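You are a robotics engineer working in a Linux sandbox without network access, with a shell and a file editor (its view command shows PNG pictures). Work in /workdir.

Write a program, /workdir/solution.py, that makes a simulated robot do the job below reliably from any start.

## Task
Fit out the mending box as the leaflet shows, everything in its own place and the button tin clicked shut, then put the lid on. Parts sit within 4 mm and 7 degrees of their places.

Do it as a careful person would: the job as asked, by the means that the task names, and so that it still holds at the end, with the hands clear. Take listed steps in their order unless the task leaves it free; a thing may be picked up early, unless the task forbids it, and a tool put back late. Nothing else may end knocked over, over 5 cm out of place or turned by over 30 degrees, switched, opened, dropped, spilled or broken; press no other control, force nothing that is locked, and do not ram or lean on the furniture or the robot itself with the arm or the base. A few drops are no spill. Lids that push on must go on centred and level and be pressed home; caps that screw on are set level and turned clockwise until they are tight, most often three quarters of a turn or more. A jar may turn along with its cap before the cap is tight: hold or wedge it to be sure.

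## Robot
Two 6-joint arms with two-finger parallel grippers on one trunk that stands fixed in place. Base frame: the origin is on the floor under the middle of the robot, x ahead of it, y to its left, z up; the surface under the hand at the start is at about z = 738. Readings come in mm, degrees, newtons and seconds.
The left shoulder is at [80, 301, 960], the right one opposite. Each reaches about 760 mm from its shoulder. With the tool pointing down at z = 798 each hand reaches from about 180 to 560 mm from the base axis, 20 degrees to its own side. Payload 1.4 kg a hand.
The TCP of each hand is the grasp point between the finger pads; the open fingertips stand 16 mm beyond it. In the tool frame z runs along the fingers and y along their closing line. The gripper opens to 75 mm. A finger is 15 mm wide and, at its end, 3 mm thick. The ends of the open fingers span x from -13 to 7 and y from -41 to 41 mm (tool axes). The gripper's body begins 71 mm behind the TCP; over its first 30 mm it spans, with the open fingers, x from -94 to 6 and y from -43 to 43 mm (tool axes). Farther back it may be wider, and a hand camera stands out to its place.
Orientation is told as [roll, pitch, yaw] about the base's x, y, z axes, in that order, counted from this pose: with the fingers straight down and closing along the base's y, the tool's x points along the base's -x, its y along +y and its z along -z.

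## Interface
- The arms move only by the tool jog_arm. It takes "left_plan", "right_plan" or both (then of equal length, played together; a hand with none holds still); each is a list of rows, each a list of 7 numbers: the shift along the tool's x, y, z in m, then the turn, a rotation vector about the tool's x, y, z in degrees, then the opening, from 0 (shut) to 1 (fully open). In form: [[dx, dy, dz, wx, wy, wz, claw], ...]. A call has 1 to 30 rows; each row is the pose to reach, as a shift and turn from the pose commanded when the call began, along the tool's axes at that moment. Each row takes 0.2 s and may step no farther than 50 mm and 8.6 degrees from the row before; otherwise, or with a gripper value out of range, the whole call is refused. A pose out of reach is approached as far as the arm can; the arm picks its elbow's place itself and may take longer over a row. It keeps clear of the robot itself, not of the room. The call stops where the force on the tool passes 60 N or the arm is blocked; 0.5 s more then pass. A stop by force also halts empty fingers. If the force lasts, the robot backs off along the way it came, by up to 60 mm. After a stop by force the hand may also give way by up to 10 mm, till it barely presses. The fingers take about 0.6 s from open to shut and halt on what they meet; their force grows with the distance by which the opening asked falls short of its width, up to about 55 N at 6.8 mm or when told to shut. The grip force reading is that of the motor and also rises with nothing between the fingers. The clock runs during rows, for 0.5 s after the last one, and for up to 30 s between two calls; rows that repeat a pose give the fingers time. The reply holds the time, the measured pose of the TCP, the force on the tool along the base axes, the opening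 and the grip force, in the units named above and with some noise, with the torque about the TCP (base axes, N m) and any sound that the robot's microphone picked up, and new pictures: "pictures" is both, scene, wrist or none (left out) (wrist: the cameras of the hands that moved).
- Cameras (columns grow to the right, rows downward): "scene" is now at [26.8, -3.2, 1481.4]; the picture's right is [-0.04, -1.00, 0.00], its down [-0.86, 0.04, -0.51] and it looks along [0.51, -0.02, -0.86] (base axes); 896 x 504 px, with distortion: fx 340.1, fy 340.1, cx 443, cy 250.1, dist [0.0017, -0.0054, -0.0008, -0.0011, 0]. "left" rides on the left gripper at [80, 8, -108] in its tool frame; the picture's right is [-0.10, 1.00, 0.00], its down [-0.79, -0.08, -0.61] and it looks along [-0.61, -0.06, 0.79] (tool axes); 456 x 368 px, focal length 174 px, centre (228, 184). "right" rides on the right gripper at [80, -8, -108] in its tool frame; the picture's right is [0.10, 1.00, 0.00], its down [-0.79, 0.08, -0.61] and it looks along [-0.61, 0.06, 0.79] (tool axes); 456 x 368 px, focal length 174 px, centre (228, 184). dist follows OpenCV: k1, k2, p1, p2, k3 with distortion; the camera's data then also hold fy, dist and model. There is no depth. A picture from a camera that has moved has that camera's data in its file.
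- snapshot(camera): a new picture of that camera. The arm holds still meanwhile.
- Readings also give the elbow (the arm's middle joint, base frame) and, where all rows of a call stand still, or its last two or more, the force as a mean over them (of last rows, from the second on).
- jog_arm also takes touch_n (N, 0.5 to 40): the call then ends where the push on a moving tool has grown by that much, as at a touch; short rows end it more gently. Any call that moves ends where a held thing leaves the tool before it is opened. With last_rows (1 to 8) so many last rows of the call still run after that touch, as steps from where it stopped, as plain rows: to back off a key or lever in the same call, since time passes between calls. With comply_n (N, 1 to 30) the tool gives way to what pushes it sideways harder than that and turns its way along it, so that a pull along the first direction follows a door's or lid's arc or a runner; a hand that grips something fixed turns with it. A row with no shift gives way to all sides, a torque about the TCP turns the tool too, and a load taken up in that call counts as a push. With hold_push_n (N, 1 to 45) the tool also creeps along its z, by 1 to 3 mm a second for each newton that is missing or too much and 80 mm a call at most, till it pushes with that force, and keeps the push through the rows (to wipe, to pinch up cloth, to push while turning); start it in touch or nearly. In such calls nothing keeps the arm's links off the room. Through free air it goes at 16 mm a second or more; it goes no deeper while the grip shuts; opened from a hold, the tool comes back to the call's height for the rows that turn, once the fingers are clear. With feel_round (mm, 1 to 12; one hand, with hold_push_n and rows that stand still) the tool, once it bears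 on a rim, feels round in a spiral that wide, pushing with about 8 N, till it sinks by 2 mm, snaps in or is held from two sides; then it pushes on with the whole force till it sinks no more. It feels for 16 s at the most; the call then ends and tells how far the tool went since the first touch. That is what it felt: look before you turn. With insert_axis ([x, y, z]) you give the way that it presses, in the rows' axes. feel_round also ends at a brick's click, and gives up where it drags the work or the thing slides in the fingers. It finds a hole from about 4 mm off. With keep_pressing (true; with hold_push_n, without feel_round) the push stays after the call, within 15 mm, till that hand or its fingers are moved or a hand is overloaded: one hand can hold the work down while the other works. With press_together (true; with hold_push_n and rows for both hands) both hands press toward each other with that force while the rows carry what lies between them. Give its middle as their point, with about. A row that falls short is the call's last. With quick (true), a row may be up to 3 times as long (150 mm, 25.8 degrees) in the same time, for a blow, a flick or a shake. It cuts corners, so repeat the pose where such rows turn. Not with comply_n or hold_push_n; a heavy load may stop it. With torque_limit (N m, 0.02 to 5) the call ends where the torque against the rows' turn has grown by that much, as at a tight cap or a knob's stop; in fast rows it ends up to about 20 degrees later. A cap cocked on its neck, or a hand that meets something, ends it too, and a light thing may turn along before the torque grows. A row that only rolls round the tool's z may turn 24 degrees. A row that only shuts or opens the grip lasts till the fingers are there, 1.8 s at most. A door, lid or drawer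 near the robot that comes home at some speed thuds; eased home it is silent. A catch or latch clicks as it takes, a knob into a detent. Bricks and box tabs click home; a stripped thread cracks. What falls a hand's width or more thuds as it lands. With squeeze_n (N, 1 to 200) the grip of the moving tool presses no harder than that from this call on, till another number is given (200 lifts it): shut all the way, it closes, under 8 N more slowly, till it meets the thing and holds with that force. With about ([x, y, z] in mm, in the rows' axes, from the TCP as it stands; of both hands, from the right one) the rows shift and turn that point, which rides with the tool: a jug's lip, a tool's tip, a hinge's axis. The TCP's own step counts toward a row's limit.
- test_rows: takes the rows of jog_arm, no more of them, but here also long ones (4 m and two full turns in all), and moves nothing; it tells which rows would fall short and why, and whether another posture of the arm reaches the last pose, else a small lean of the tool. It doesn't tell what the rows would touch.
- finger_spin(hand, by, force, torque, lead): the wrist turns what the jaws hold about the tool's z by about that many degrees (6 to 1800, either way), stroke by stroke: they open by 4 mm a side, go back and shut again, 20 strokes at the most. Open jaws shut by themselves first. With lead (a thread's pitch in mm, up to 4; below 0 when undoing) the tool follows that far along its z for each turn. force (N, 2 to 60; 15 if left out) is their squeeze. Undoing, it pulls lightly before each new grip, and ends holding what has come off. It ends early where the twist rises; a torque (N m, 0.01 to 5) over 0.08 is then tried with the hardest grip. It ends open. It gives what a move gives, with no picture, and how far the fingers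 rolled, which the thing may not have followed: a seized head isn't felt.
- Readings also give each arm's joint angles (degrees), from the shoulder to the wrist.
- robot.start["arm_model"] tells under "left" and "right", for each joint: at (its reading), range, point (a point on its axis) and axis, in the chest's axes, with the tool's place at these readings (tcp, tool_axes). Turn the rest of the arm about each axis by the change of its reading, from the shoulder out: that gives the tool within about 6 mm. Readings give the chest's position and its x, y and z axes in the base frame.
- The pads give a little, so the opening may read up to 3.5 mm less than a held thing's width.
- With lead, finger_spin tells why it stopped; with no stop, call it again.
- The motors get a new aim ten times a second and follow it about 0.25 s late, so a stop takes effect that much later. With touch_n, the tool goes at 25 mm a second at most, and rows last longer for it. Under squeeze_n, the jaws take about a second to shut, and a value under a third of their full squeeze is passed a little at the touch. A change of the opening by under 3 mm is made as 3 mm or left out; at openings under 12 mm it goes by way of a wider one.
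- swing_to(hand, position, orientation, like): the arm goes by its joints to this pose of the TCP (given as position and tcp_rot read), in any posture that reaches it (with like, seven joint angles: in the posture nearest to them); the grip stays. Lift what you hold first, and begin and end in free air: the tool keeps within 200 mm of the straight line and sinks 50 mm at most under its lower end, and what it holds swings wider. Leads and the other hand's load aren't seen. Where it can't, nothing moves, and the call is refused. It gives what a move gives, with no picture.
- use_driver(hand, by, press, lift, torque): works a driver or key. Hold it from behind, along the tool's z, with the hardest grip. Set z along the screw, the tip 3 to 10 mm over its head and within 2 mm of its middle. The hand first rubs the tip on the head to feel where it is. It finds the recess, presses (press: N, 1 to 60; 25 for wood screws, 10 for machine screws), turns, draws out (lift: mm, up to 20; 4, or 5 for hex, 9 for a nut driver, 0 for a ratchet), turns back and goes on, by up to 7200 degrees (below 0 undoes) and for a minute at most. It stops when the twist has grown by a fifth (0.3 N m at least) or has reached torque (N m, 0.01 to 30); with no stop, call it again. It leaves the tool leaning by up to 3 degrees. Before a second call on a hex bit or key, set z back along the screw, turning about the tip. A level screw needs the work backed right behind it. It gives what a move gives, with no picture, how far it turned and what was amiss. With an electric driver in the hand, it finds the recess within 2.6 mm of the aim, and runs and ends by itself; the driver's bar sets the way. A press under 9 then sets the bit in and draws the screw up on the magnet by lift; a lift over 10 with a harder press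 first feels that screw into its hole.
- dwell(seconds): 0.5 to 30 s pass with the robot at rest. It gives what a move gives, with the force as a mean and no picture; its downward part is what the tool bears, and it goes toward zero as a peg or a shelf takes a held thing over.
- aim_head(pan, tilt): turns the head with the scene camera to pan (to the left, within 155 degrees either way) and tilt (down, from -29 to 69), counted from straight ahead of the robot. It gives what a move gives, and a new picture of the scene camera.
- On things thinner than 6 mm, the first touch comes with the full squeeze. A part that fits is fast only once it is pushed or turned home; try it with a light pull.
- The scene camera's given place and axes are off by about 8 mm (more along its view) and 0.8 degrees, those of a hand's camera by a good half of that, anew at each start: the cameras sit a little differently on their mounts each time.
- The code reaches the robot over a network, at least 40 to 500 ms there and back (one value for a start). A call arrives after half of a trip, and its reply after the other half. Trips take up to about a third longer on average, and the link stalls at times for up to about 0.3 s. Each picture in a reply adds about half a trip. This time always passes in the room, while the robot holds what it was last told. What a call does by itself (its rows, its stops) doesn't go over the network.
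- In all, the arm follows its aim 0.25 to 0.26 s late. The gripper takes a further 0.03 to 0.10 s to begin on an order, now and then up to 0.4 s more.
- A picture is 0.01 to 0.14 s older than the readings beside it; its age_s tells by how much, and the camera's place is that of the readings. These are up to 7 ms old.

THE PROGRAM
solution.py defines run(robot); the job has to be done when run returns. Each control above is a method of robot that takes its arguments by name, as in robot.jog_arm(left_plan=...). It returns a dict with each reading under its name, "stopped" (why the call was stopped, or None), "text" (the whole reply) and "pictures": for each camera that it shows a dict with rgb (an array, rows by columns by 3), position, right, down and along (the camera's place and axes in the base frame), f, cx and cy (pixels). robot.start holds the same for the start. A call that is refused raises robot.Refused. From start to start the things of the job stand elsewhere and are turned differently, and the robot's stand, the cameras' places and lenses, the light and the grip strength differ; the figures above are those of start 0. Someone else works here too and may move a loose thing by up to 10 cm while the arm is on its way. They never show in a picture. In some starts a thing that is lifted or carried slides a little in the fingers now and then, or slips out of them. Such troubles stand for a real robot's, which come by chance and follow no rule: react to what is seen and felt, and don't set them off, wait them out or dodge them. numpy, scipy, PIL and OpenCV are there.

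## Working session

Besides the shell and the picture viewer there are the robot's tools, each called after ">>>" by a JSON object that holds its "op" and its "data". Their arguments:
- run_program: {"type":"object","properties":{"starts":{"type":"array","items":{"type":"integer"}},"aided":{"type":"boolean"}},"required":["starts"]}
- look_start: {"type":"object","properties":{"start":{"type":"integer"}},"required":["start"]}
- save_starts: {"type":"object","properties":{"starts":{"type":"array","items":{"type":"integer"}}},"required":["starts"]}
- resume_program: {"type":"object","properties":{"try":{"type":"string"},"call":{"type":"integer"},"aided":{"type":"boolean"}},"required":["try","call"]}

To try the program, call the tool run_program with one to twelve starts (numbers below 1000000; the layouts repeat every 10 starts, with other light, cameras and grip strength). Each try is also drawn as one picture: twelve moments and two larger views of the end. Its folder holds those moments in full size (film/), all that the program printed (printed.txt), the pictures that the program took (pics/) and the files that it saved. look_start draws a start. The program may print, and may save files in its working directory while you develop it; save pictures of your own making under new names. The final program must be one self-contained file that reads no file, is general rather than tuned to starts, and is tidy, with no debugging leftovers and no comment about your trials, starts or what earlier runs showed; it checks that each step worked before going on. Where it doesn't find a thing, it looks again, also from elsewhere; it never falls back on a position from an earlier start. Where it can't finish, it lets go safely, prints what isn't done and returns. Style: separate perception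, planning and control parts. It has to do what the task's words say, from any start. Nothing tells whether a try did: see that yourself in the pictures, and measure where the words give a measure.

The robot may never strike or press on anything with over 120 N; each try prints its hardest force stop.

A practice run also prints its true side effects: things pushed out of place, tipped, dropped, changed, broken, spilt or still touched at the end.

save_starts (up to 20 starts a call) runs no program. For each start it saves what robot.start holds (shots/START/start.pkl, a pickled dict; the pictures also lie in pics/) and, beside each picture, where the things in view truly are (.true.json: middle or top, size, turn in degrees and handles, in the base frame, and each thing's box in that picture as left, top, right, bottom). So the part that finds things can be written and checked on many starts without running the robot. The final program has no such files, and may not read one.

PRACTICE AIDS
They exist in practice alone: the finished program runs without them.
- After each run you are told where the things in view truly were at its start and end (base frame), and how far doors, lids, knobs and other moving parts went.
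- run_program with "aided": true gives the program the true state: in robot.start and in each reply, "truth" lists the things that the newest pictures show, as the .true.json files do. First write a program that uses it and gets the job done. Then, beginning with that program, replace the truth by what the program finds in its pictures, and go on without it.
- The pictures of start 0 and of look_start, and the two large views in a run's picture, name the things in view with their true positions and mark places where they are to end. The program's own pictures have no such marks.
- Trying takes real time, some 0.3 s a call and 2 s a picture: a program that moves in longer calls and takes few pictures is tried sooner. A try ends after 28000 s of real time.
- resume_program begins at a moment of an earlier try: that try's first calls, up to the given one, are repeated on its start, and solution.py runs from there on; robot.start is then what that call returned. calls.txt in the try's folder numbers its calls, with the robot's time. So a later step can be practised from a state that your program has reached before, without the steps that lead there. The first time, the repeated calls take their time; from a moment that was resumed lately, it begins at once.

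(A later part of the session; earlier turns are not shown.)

View /workdir/v/a.png

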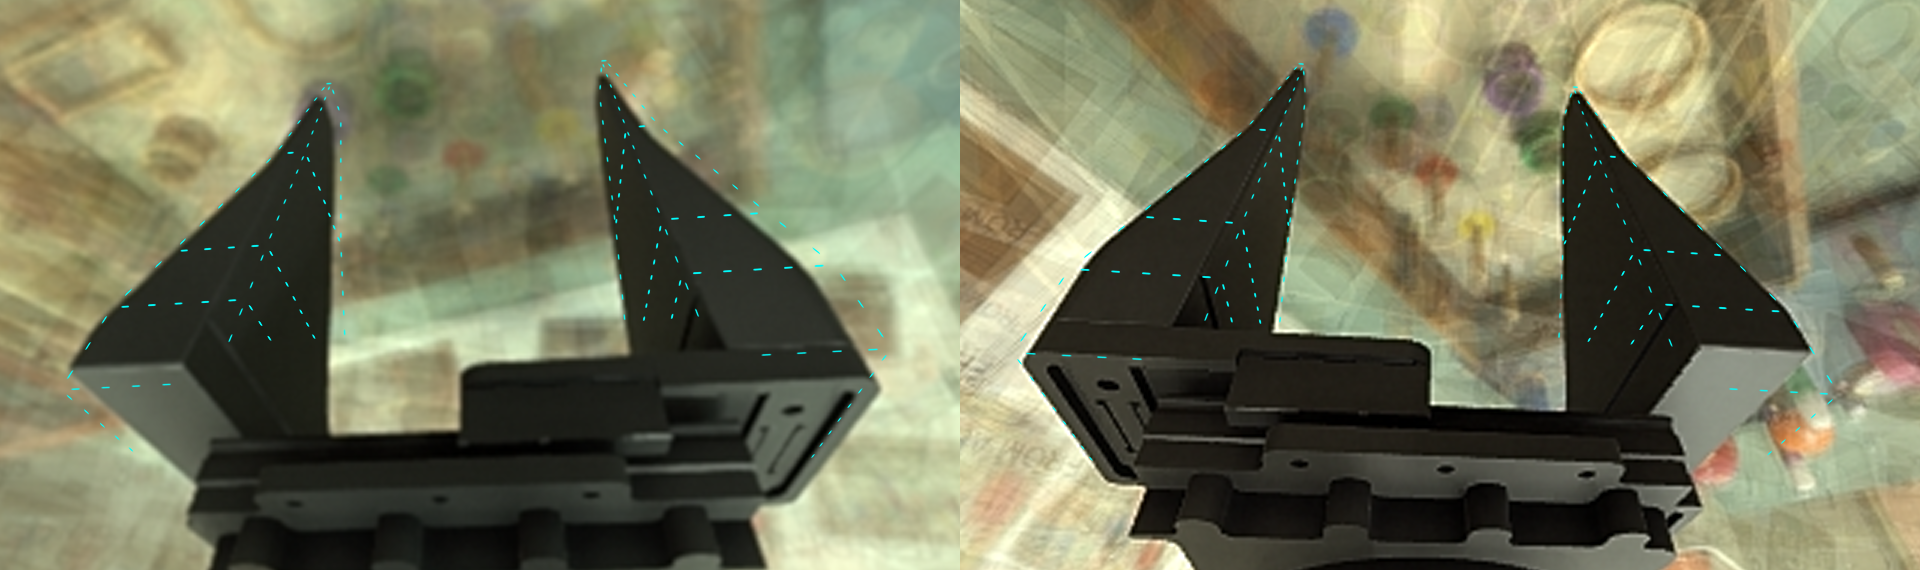

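View /workdir/v/b.png

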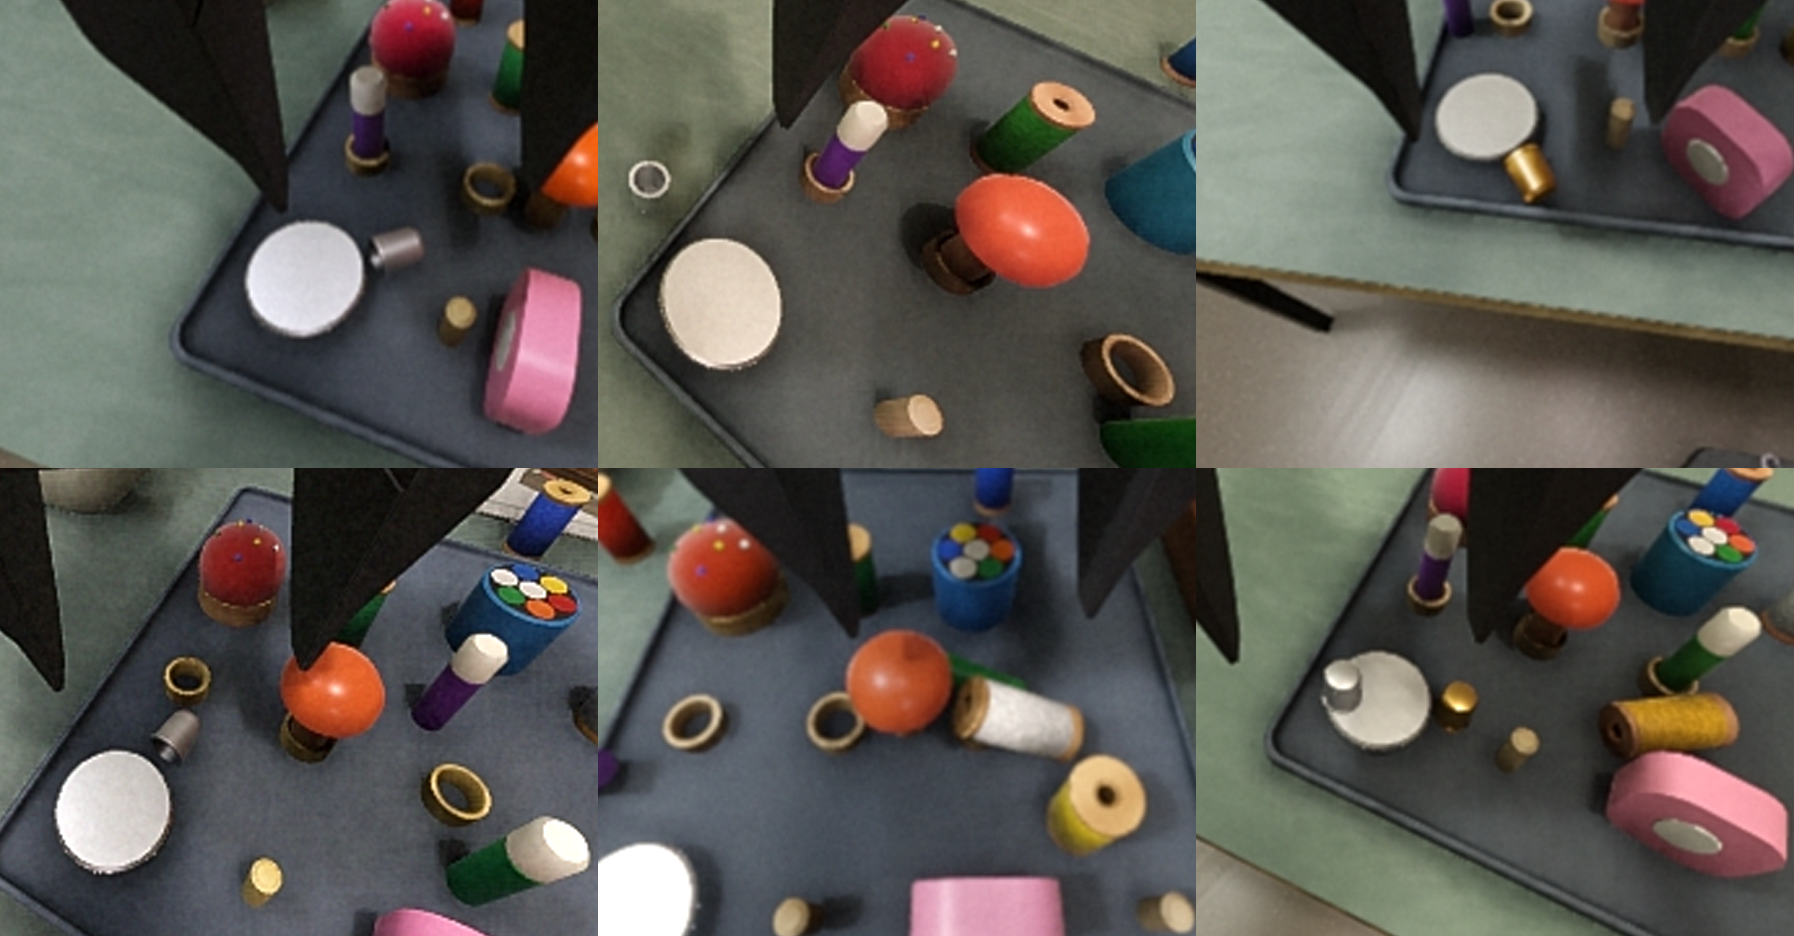

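```bash
cd /workdir; ls; ls src dev runs | head -80; wc -l src/*.py
```

```text
crop.py
dev
pics
runs
shots
solution.py
src
start0
v
dev:
arm.pkl
armfit.py
armfit2.py
armfit3.py
ba0.py
box.pkl
boxfit.py
dv.py
ex1.py
ex2.py
hand1.pkl
hand1.py
hand2.py
hand3.py
kin0.py
mont.py

runs:
002_start3
003_start3
004_start0
004_start1
004_start2
004_start3
004_start4
004_start5
004_start6
004_start7
004_start8
004_start9

src:
a_geometry.py
b_models.py
c_vision.py
  254 src/a_geometry.py
   14 src/b_models.py
  182 src/c_vision.py
  450 total
```

```bash
cd /workdir; cat src/a_geometry.py src/b_models.py src/c_vision.py
```

```text
"""Fits out the mending box as its leaflet shows and puts the lid on.

The file has five parts: geometry, models of the things, perception, planning and control.
Lengths are in mm and angles in degrees; poses are 4 x 4 matrices in the base frame.
"""
import itertools

import cv2
import numpy as np
from scipy import ndimage
from scipy.spatial import ConvexHull
from scipy.spatial.transform import Rotation

# ======================================================================================
# Geometry
# ======================================================================================

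UP = np.array([0.0, 0.0, 1.0])
SIDES = ("left", "right")


def unit(v):
    v = np.asarray(v, float)
    return v / np.maximum(np.linalg.norm(v, axis=-1, keepdims=True), 1e-12)


def length(v):
    return float(np.linalg.norm(v))


def pose(shift=(0, 0, 0), turn=(0, 0, 0)):
    """The pose with this origin, turned by this rotation vector."""
    T = np.eye(4)
    T[:3, :3] = cv2.Rodrigues(np.radians(np.asarray(turn, float)))[0]
    T[:3, 3] = shift
    return T


def spin(angle):
    return pose(turn=(0, 0, angle))


def inverse(T):
    out = np.eye(4)
    out[:3, :3] = T[:3, :3].T
    out[:3, 3] = -T[:3, 3] @ T[:3, :3]
    return out


def carry(T, points):
    return np.asarray(points, float) @ T[:3, :3].T + T[:3, 3]


def moved(T, shift=(0, 0, 0), turn=(0, 0, 0), about=None):
    """T turned about a point (its own origin by default) and shifted, along the outer axes."""
    about = T[:3, 3] if about is None else np.asarray(about, float)
    M = pose(turn=turn)
    M[:3, 3] = about - M[:3, :3] @ about + shift
    return M @ T


def raised(T, height):
    return moved(T, UP * height)


def difference(A, B):
    """The shift and turn, along the outer axes, that take pose B to pose A."""
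    turn = Rotation.from_matrix(A[:3, :3] @ B[:3, :3].T).as_rotvec(degrees=True)
    return np.r_[A[:3, 3] - B[:3, 3], turn]


def between(A, B, share):
    step = difference(B, A) * share
    return moved(A, step[:3], step[3:])


def heading(v):
    return float(np.degrees(np.arctan2(v[1], v[0])))


def angle_between(a, b):
    return float(np.degrees(np.arccos(np.clip(unit(a) @ unit(b), -1, 1))))


def ring(count):
    angles = np.arange(count) * 2 * np.pi / count
    return np.c_[np.cos(angles), np.sin(angles), np.zeros(count)]


class Hull:
    """A convex solid given by its corners."""

    def __init__(self, corners, paint):
        self.corners, self.paint = np.asarray(corners, float), paint
        self.middle = (self.corners.min(0) + self.corners.max(0)) / 2
        self.reach = np.linalg.norm(self.corners - self.middle, axis=1).max()
        hull = ConvexHull(self.corners)
        planes = hull.equations[np.unique(hull.equations.round(4), axis=0, return_index=True)[1]]
        self.normals, self.offsets = planes[:, :3], planes[:, 3]
        creases = {tuple(sorted(np.delete(face, k))) for i, face in enumerate(hull.simplices) for k in range(3)
                   if hull.equations[i, :3] @ hull.equations[hull.neighbors[i, k], :3] < 0.999}
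        points, tangents = [], []
        for a, b in self.corners[sorted(creases)]:
            count = int(np.clip(length(b - a) / 4.7, 1, 24))
            points.append(a + np.outer((np.arange(count) + 0.5) / count, b - a))
            tangents.append(np.tile(unit(b - a), (count, 1)))
        self.points, self.tangents = np.vstack(points), np.vstack(tangents)

    def edges(self, eye):
        return self.points, self.tangents

    def hit(self, eye, rays):
        """Distance along each ray to the surface (inf for a miss) and the normal there."""
        slope = self.normals @ rays.T
        t = -(self.normals @ eye + self.offsets)[:, None] / np.where(slope == 0, 1e-12, slope)
        entries = np.where(slope < 0, t, -np.inf)
        entry = entries.max(0)
        inside = (entry > 0) & (entry < np.where(slope >= 0, t, np.inf).min(0))
        return np.where(inside, entry, np.inf), self.normals[entries.argmax(0)]

    def distance(self, points):
        return (points @ self.normals.T + self.offsets).max(-1)


def block(xs, ys, zs, paint):
    return Hull(list(itertools.product(xs, ys, zs)), paint)


class Round:
    """An upright cylinder or cone, with a bore if wanted."""

    def __init__(self, zs, radii, paint, bore=0.0, at=(0, 0)):
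        self.zs, self.radii = np.asarray(zs, float), np.broadcast_to(radii, 2).astype(float)
        self.paint, self.bore, self.foot = paint, bore, np.array([*at, 0.0])
        self.flare = np.diff(self.radii)[0] / np.diff(self.zs)[0]
        self.middle = self.foot + UP * self.zs.mean()
        self.reach = np.hypot(self.radii.max(), np.diff(self.zs)[0] / 2)
        circles = list(zip(self.zs, self.radii)) + [(z, bore) for z in self.zs if bore]
        spokes = [ring(int(np.clip(r * 1.57, 8, 28))) for _, r in circles]
        self.points = np.vstack([self.foot + UP * z + r * s for (z, r), s in zip(circles, spokes)])
        self.tangents = np.cross(UP, np.vstack(spokes))

    def radius(self, z):
        return self.radii[0] + self.flare * (z - self.zs[0])

    def edges(self, eye):
        """Its circles and the two lines of its outline as seen from the eye."""
        eye = eye - self.foot
        grazing = self.radius(eye[2]) / max(np.hypot(*eye[:2]), 1e-6)
        if abs(grazing) >= 1:
            return self.points, self.tangents
        count = int(np.clip(np.diff(self.zs)[0] / 3.7, 1, 10))
        z = self.zs[0] + np.diff(self.zs)[0] * (np.arange(count) + 0.5) / count
        points, tangents = [self.points], [self.tangents]
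        for angle in np.arctan2(eye[1], eye[0]) + np.array([-1, 1]) * np.arccos(grazing):
            spoke = np.array([np.cos(angle), np.sin(angle), 0])
            points.append(self.foot + np.outer(z, UP) + np.outer(self.radius(z), spoke))
            tangents.append(np.tile(unit(UP + self.flare * spoke), (count, 1)))
        return np.vstack(points), np.vstack(tangents)

    def hit(self, eye, rays):
        eye = eye - self.foot
        dx, dy, dz = rays.T
        a, b, c = dx * dx + dy * dy, eye[0] * dx + eye[1] * dy, eye[0] ** 2 + eye[1] ** 2
        r0, grow = self.radius(eye[2]), self.flare * dz
        with np.errstate(invalid="ignore", divide="ignore"):
            qa, qb = a - grow * grow, b - r0 * grow
            walls = [(-qb - np.sqrt(qb * qb - qa * (c - r0 * r0))) / qa]
            if self.bore:
                walls.append((-b + np.sqrt(b * b - a * (c - self.bore ** 2))) / a)
            end = int(eye[2] > self.zs.mean())
            t = (self.zs[end] - eye[2]) / dz
            square = (a * t + 2 * b) * t + c
            hits = [np.where((t > 0) & (square <= self.radii[end] ** 2) & (square >= self.bore ** 2), t, np.inf)]
            for t in walls:
                z = eye[2] + t * dz
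                hits.append(np.where((t > 0) & (z >= self.zs[0]) & (z <= self.zs[1]), t, np.inf))
        face, t = np.argmin(hits, 0), np.min(hits, 0)
        out = unit((eye + np.minimum(t, 1e5)[:, None] * rays) * [1, 1, 0])
        normal = np.where(face[:, None] == 2, -out, (out - self.flare * UP) / np.hypot(1, self.flare))
        normal[face == 0] = UP * (2 * end - 1)
        return t, normal

    def distance(self, points):
        points = points - self.foot
        r, z = np.hypot(points[..., 0], points[..., 1]), points[..., 2]
        side = (r - self.radius(np.clip(z, *self.zs))) / np.hypot(1, self.flare)
        if self.bore:
            side = np.maximum(side, self.bore - r)
        return np.maximum(side, np.maximum(self.zs[0] - z, z - self.zs[1]))


class Body:
    """Solids that move as one: they are given at nominal size, and scale sizes them."""

    def __init__(self, name, solids, T=None, scale=1.0):
        self.name, self.solids, self.T, self.scale = name, solids, T, scale
        middles = np.array([s.middle for s in solids])
        self.middle = (middles.min(0) + middles.max(0)) / 2
        self.reach = max(length(s.middle - self.middle) + s.reach for s in solids)

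    def at(self, T):
        return Body(self.name, self.solids, T, self.scale)

    def outward(self, points):
        return carry(self.T, np.asarray(points, float) * self.scale)

    def inward(self, points):
        return (points - self.T[:3, 3]) @ self.T[:3, :3] / self.scale

    def edges(self, eye):
        eye = self.inward(eye)
        points, tangents = zip(*(s.edges(eye) for s in self.solids))
        return np.vstack(points), np.vstack(tangents)

    def distance(self, points, limit=30.0):
        """Distance from each point to the body, exact only below the limit."""
        local, limit = self.inward(points), limit / self.scale
        out = np.full(len(points), limit)
        near = np.flatnonzero(((local - self.middle) ** 2).sum(1) < (self.reach + limit) ** 2)
        if len(near):
            local = local[near]
            low, high = local.min(0), local.max(0)
            for solid in self.solids:
                if length(solid.middle - np.clip(solid.middle, low, high)) < solid.reach + limit:
                    out[near] = np.minimum(out[near], solid.distance(local))
        return out * self.scale


def rays_toward(thing, eye, rays):
    """Indices of the rays that pass through the thing's bounding sphere."""
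    to = thing.middle - eye
    square = to @ to - thing.reach ** 2
    return np.flatnonzero(rays @ to > np.sqrt(square)) if square > 0 else np.arange(len(rays))


def trace(bodies, eye, rays):
    """What each ray from the eye meets: its distance, its expected colour and the body's index."""
    depth, owner = np.full(len(rays), np.inf), np.full(len(rays), -1)
    colour = np.tile(np.float32(PAINT["table"]), (len(rays), 1))
    for index, body in enumerate(bodies):
        local_eye, local_rays = body.inward(eye), rays @ body.T[:3, :3]
        towards = rays_toward(body, local_eye, local_rays)
        local_rays = local_rays[towards]
        for solid in body.solids if len(towards) else ():
            some = rays_toward(solid, local_eye, local_rays)
            if len(some):
                t, normal = solid.hit(local_eye, local_rays[some])
                first = t * body.scale < depth[towards[some]]
                which = towards[some[first]]
                depth[which], owner[which] = t[first] * body.scale, index
                light = 0.55 + 0.45 * np.maximum(normal[first] @ body.T[2, :3], -0.4)
                colour[which] = light[:, None] * PAINT[solid.paint]
    return depth, colour, owner


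# ======================================================================================
# Models of the things, at nominal size
# ======================================================================================

PAINT = {
    "table": (106, 126, 112), "tray": (80, 90, 100), "lining": (176, 170, 145), "walnut": (132, 86, 52),
    "beech": (205, 168, 118), "ply": (205, 190, 125), "hand": (40, 41, 40), "white": (195, 195, 190),
    "yellow": (205, 175, 35), "red": (165, 32, 28), "green": (28, 92, 42), "blue": (30, 58, 150),
    "black": (32, 33, 33), "purple": (105, 55, 150), "gold": (200, 155, 50), "silver": (200, 205, 205),
    "grey": (140, 145, 145), "crimson": (175, 40, 52), "orange": (225, 100, 45), "pink": (205, 115, 165),
    "tin": (35, 100, 165), "oak": (140, 98, 62),
}


# ======================================================================================
# Perception
# ======================================================================================

class View:
    """A picture with a pinhole camera; told is the camera's pose as given, T as estimated."""

    def __init__(self, picture):
        self.f, self.centre = picture["f"], np.array([picture["cx"], picture["cy"]]) - 0.5
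        self.rgb = np.asarray(picture["rgb"], np.float32)
        if picture.get("dist") is not None:
            K = np.array([[self.f, 0, self.centre[0]], [0, self.f, self.centre[1]], [0, 0, 1]])
            real = K.copy()
            real[1, 1] = picture.get("fy", self.f)
            maps = cv2.initUndistortRectifyMap(real, np.asarray(picture["dist"], float), None, K,
                                               self.rgb.shape[1::-1], cv2.CV_32FC1)
            self.rgb = np.clip(cv2.remap(self.rgb, *maps, cv2.INTER_CUBIC, borderMode=cv2.BORDER_REPLICATE), 0, 255)
        self.size = np.array(self.rgb.shape[1::-1])
        self.told = np.eye(4)
        self.told[:3, :3] = Rotation.from_matrix(np.c_[picture["right"], picture["down"], picture["along"]]).as_matrix()
        self.told[:3, 3] = picture["position"]
        self.T = self.told.copy()

    @property
    def eye(self):
        return self.T[:3, 3]

    def project(self, points):
        local = (points - self.eye) @ self.T[:3, :3]
        return local[..., :2] / np.maximum(local[..., 2:], 1e-3) * self.f + self.centre

    def rays(self, pixels):
        flat = (np.asarray(pixels, float) - self.centre) / self.f
        return unit(np.concatenate([flat, np.ones_like(flat[..., :1])], -1)) @ self.T[:3, :3].T

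    def on_level(self, pixels, z):
        rays = self.rays(pixels)
        return self.eye + rays * ((z - self.eye[2]) / np.minimum(rays[..., 2:], -1e-3))

    def shows(self, pixels, margin=0):
        return ((pixels > margin) & (pixels < self.size - 1 - margin)).all(-1)

    def sample(self, pixels, image=None):
        """Interpolated values of the picture, or of a map of its size, at a 2-D array of pixels."""
        return cv2.remap(self.rgb if image is None else image, np.float32(pixels), None, cv2.INTER_LINEAR,
                         borderMode=cv2.BORDER_REPLICATE)


class Outline:
    """The visible edges of a body in a view, each with the colours expected across it."""

    ACROSS = np.arange(-3.25, 3.3, 0.5)

    def __init__(self, view, body, others):
        self.view, self.body = view, body
        scene = [body] + [b for b in others if b.name != body.name]
        points, tangents = body.edges(view.eye)
        world = body.outward(points)
        keep = np.flatnonzero(view.shows(view.project(world), 4))
        offset = world[keep] - view.eye
        distance = np.linalg.norm(offset, axis=1)
        keep = keep[trace(scene, view.eye, offset / distance[:, None])[0] > distance - 0.3]
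        pixels = view.project(world[keep])
        along = unit(view.project(body.outward(points[keep] + 0.1 * tangents[keep])) - pixels)
        normals = along[:, ::-1] * [1, -1]
        rays = view.rays(pixels[:, None] + self.ACROSS[:, None] * normals[:, None])
        colours = trace(scene, view.eye, rays.reshape(-1, 3))[1].reshape(-1, len(self.ACROSS), 3)
        steps = np.diff(colours, axis=1)
        clear = np.linalg.norm(steps[:, steps.shape[1] // 2], axis=1) > 22
        self.points, self.pixels, self.normals = points[keep][clear], pixels[clear], normals[clear]
        self.index = keep[clear]
        self.steps = ndimage.gaussian_filter1d(steps[clear], 1.7, axis=1, mode="constant")

    def __len__(self):
        return len(self.points)

    def match(self, span):
        """Scores how well the picture agrees with each edge at shifts up to span pixels across it."""
        self.shifts = np.arange(-2 * span, 2 * span + 1) / 2
        across = np.arange(-3.25 - span, 3.3 + span, 0.5)
        line = self.pixels[:, None] + across[:, None] * self.normals[:, None]
        along = (self.normals[:, ::-1] * [1, -1])[:, None]
        seen = np.diff(sum(self.view.sample(line + k * along) for k in (-0.8, 0, 0.8)) / 3, axis=1)
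        count = self.steps.shape[1]
        window = np.exp(-0.5 * ((np.arange(count) - count // 2) / 4.0) ** 2)[:, None].astype(np.float32)
        slides = np.lib.stride_tricks.sliding_window_view(seen, count, axis=1)
        common = np.einsum("nsck,nkc->ns", slides, self.steps * window)
        power = np.einsum("nsck,k->ns", slides * slides, window[:, 0])
        expected = (self.steps ** 2 * window).sum((1, 2))[:, None]
        self.scores = np.maximum(common, 0) / np.sqrt(expected * (power + 0.08 * expected + 40))

    def offsets(self):
        """How far each edge has moved across itself since the outline was taken."""
        return ((self.view.project(self.body.outward(self.points)) - self.pixels) * self.normals).sum(1)

    def best(self, near, spread):
        """Each edge's most likely shift, given that it lies about so near to a guess, and its score."""
        s = self.scores
        peaks = np.where((s[:, 1:-1] >= s[:, :-2]) & (s[:, 1:-1] > s[:, 2:]), s[:, 1:-1], 0)
        k = (peaks ** 3 / (1 + ((self.shifts[1:-1] - near[:, None]) / spread) ** 2)).argmax(1) + 1
        rows = np.arange(len(s))
        a, b, c = s[rows, k - 1], s[rows, k], s[rows, k + 1]
        return self.shifts[k] + np.clip(0.25 * (c - a) / np.maximum(2 * b - a - c, 1e-6), -0.5, 0.5), peaks[rows, k - 1]

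    def agreement(self):
        """The share of the edges that the picture shows where the body now puts them."""
        now = self.offsets()
        shift, score = self.best(now, 0.7)
        return float(np.mean((score > 0.5) & (np.abs(shift - now) < 0.9)))


def fit(arrange, count, sights, spans=(5, 2), extra=None):
    """Fits models to pictures.

    arrange(x) places cameras and bodies by count numbers that are a priori standard normal.
    sights() gives (view, body, other bodies) for all that is to be compared. extra(), if given,
    returns further residuals in units of their uncertainty. Returns x, its covariance and the outlines.
    """
    x, covariance, outlines = np.zeros(count), np.eye(count), []
    for span in spans:
        arrange(x)
        outlines = [o for o in (Outline(*sight) for sight in sights()) if len(o) >= 6]
        if not outlines:
            break

        def readings(values):
            arrange(values)
            return np.concatenate([o.offsets() for o in outlines] + [extra() if extra else []])

        for outline in outlines:
            outline.match(span)
        base = readings(x)
        J = np.array([readings(x + 1e-3 * e) - base for e in np.eye(count)]).T / 1e-3
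        ends = np.cumsum([len(o) for o in outlines])
        step = np.zeros(count)
        for spread in np.geomspace(span * 0.8, 0.45, 9):
            now = base + J @ step
            wanted, weights = np.zeros(len(base)), np.ones(len(base))
            for outline, end in zip(outlines, ends):
                rows = slice(end - len(outline), end)
                wanted[rows], score = outline.best(now[rows], spread)
                trust = np.clip((score - 0.3) / 0.5, 0, 1) ** 2 / (1 + ((wanted[rows] - now[rows]) / spread / 1.5) ** 2) ** 2
                weights[rows] = trust / (spread ** 2 * (1 + len(outline) / 150))
            covariance = np.linalg.inv(J.T @ (J * weights[:, None]) + np.eye(count))
            step = covariance @ (J.T @ (weights * (wanted - base)) - x)
        x = x + step
    arrange(x)
    return x, covariance, outlines


def search(arrange, trials, sight):
    """Of many trial values for arrange, the one whose edges fall best on those of the picture."""
    arrange(np.zeros(trials.shape[1]))
    outline = Outline(*sight)
    view, body = outline.view, outline.body
    if len(outline) < 6:
        return np.zeros(trials.shape[1])
    some = np.linspace(0, len(outline) - 1, min(len(outline), 400)).astype(int)
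    drift = []
    for e in np.eye(trials.shape[1]):
        arrange(1e-3 * e)
        drift.append((view.project(body.outward(outline.points[some])) - outline.pixels[some]) / 1e-3)
    smooth = cv2.GaussianBlur(view.rgb, (0, 0), 1.2)
    slopes = [cv2.Sobel(smooth, -1, *order, scale=1 / 8) for order in ((1, 0), (0, 1))]
    strength = np.sqrt((slopes[0] ** 2 + slopes[1] ** 2).sum(2, keepdims=True) + 60)
    expected = unit(outline.steps[some, 5:8].sum(1))
    scores = []
    for batch in np.array_split(trials, 1 + len(trials) // 1000):
        pixels = outline.pixels[some] + np.tensordot(batch, drift, 1)
        scores.append(sum(np.einsum("tnc,nc->t", view.sample(pixels, slopes[k] / strength) * view.shows(pixels)[..., None],
                                    expected * outline.normals[some, k, None]) for k in (0, 1)))
    best = trials[np.concatenate(scores).argmax()]
    arrange(best)
    return best


def grid(*ranges):
    """All combinations of steps within each (reach, step) to either side of zero."""
    axes = [np.arange(-int(reach / step), int(reach / step) + 1) * step for reach, step in ranges]
    return np.stack(np.meshgrid(*axes, indexing="ij"), -1).reshape(-1, len(axes)).astype(float)
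```

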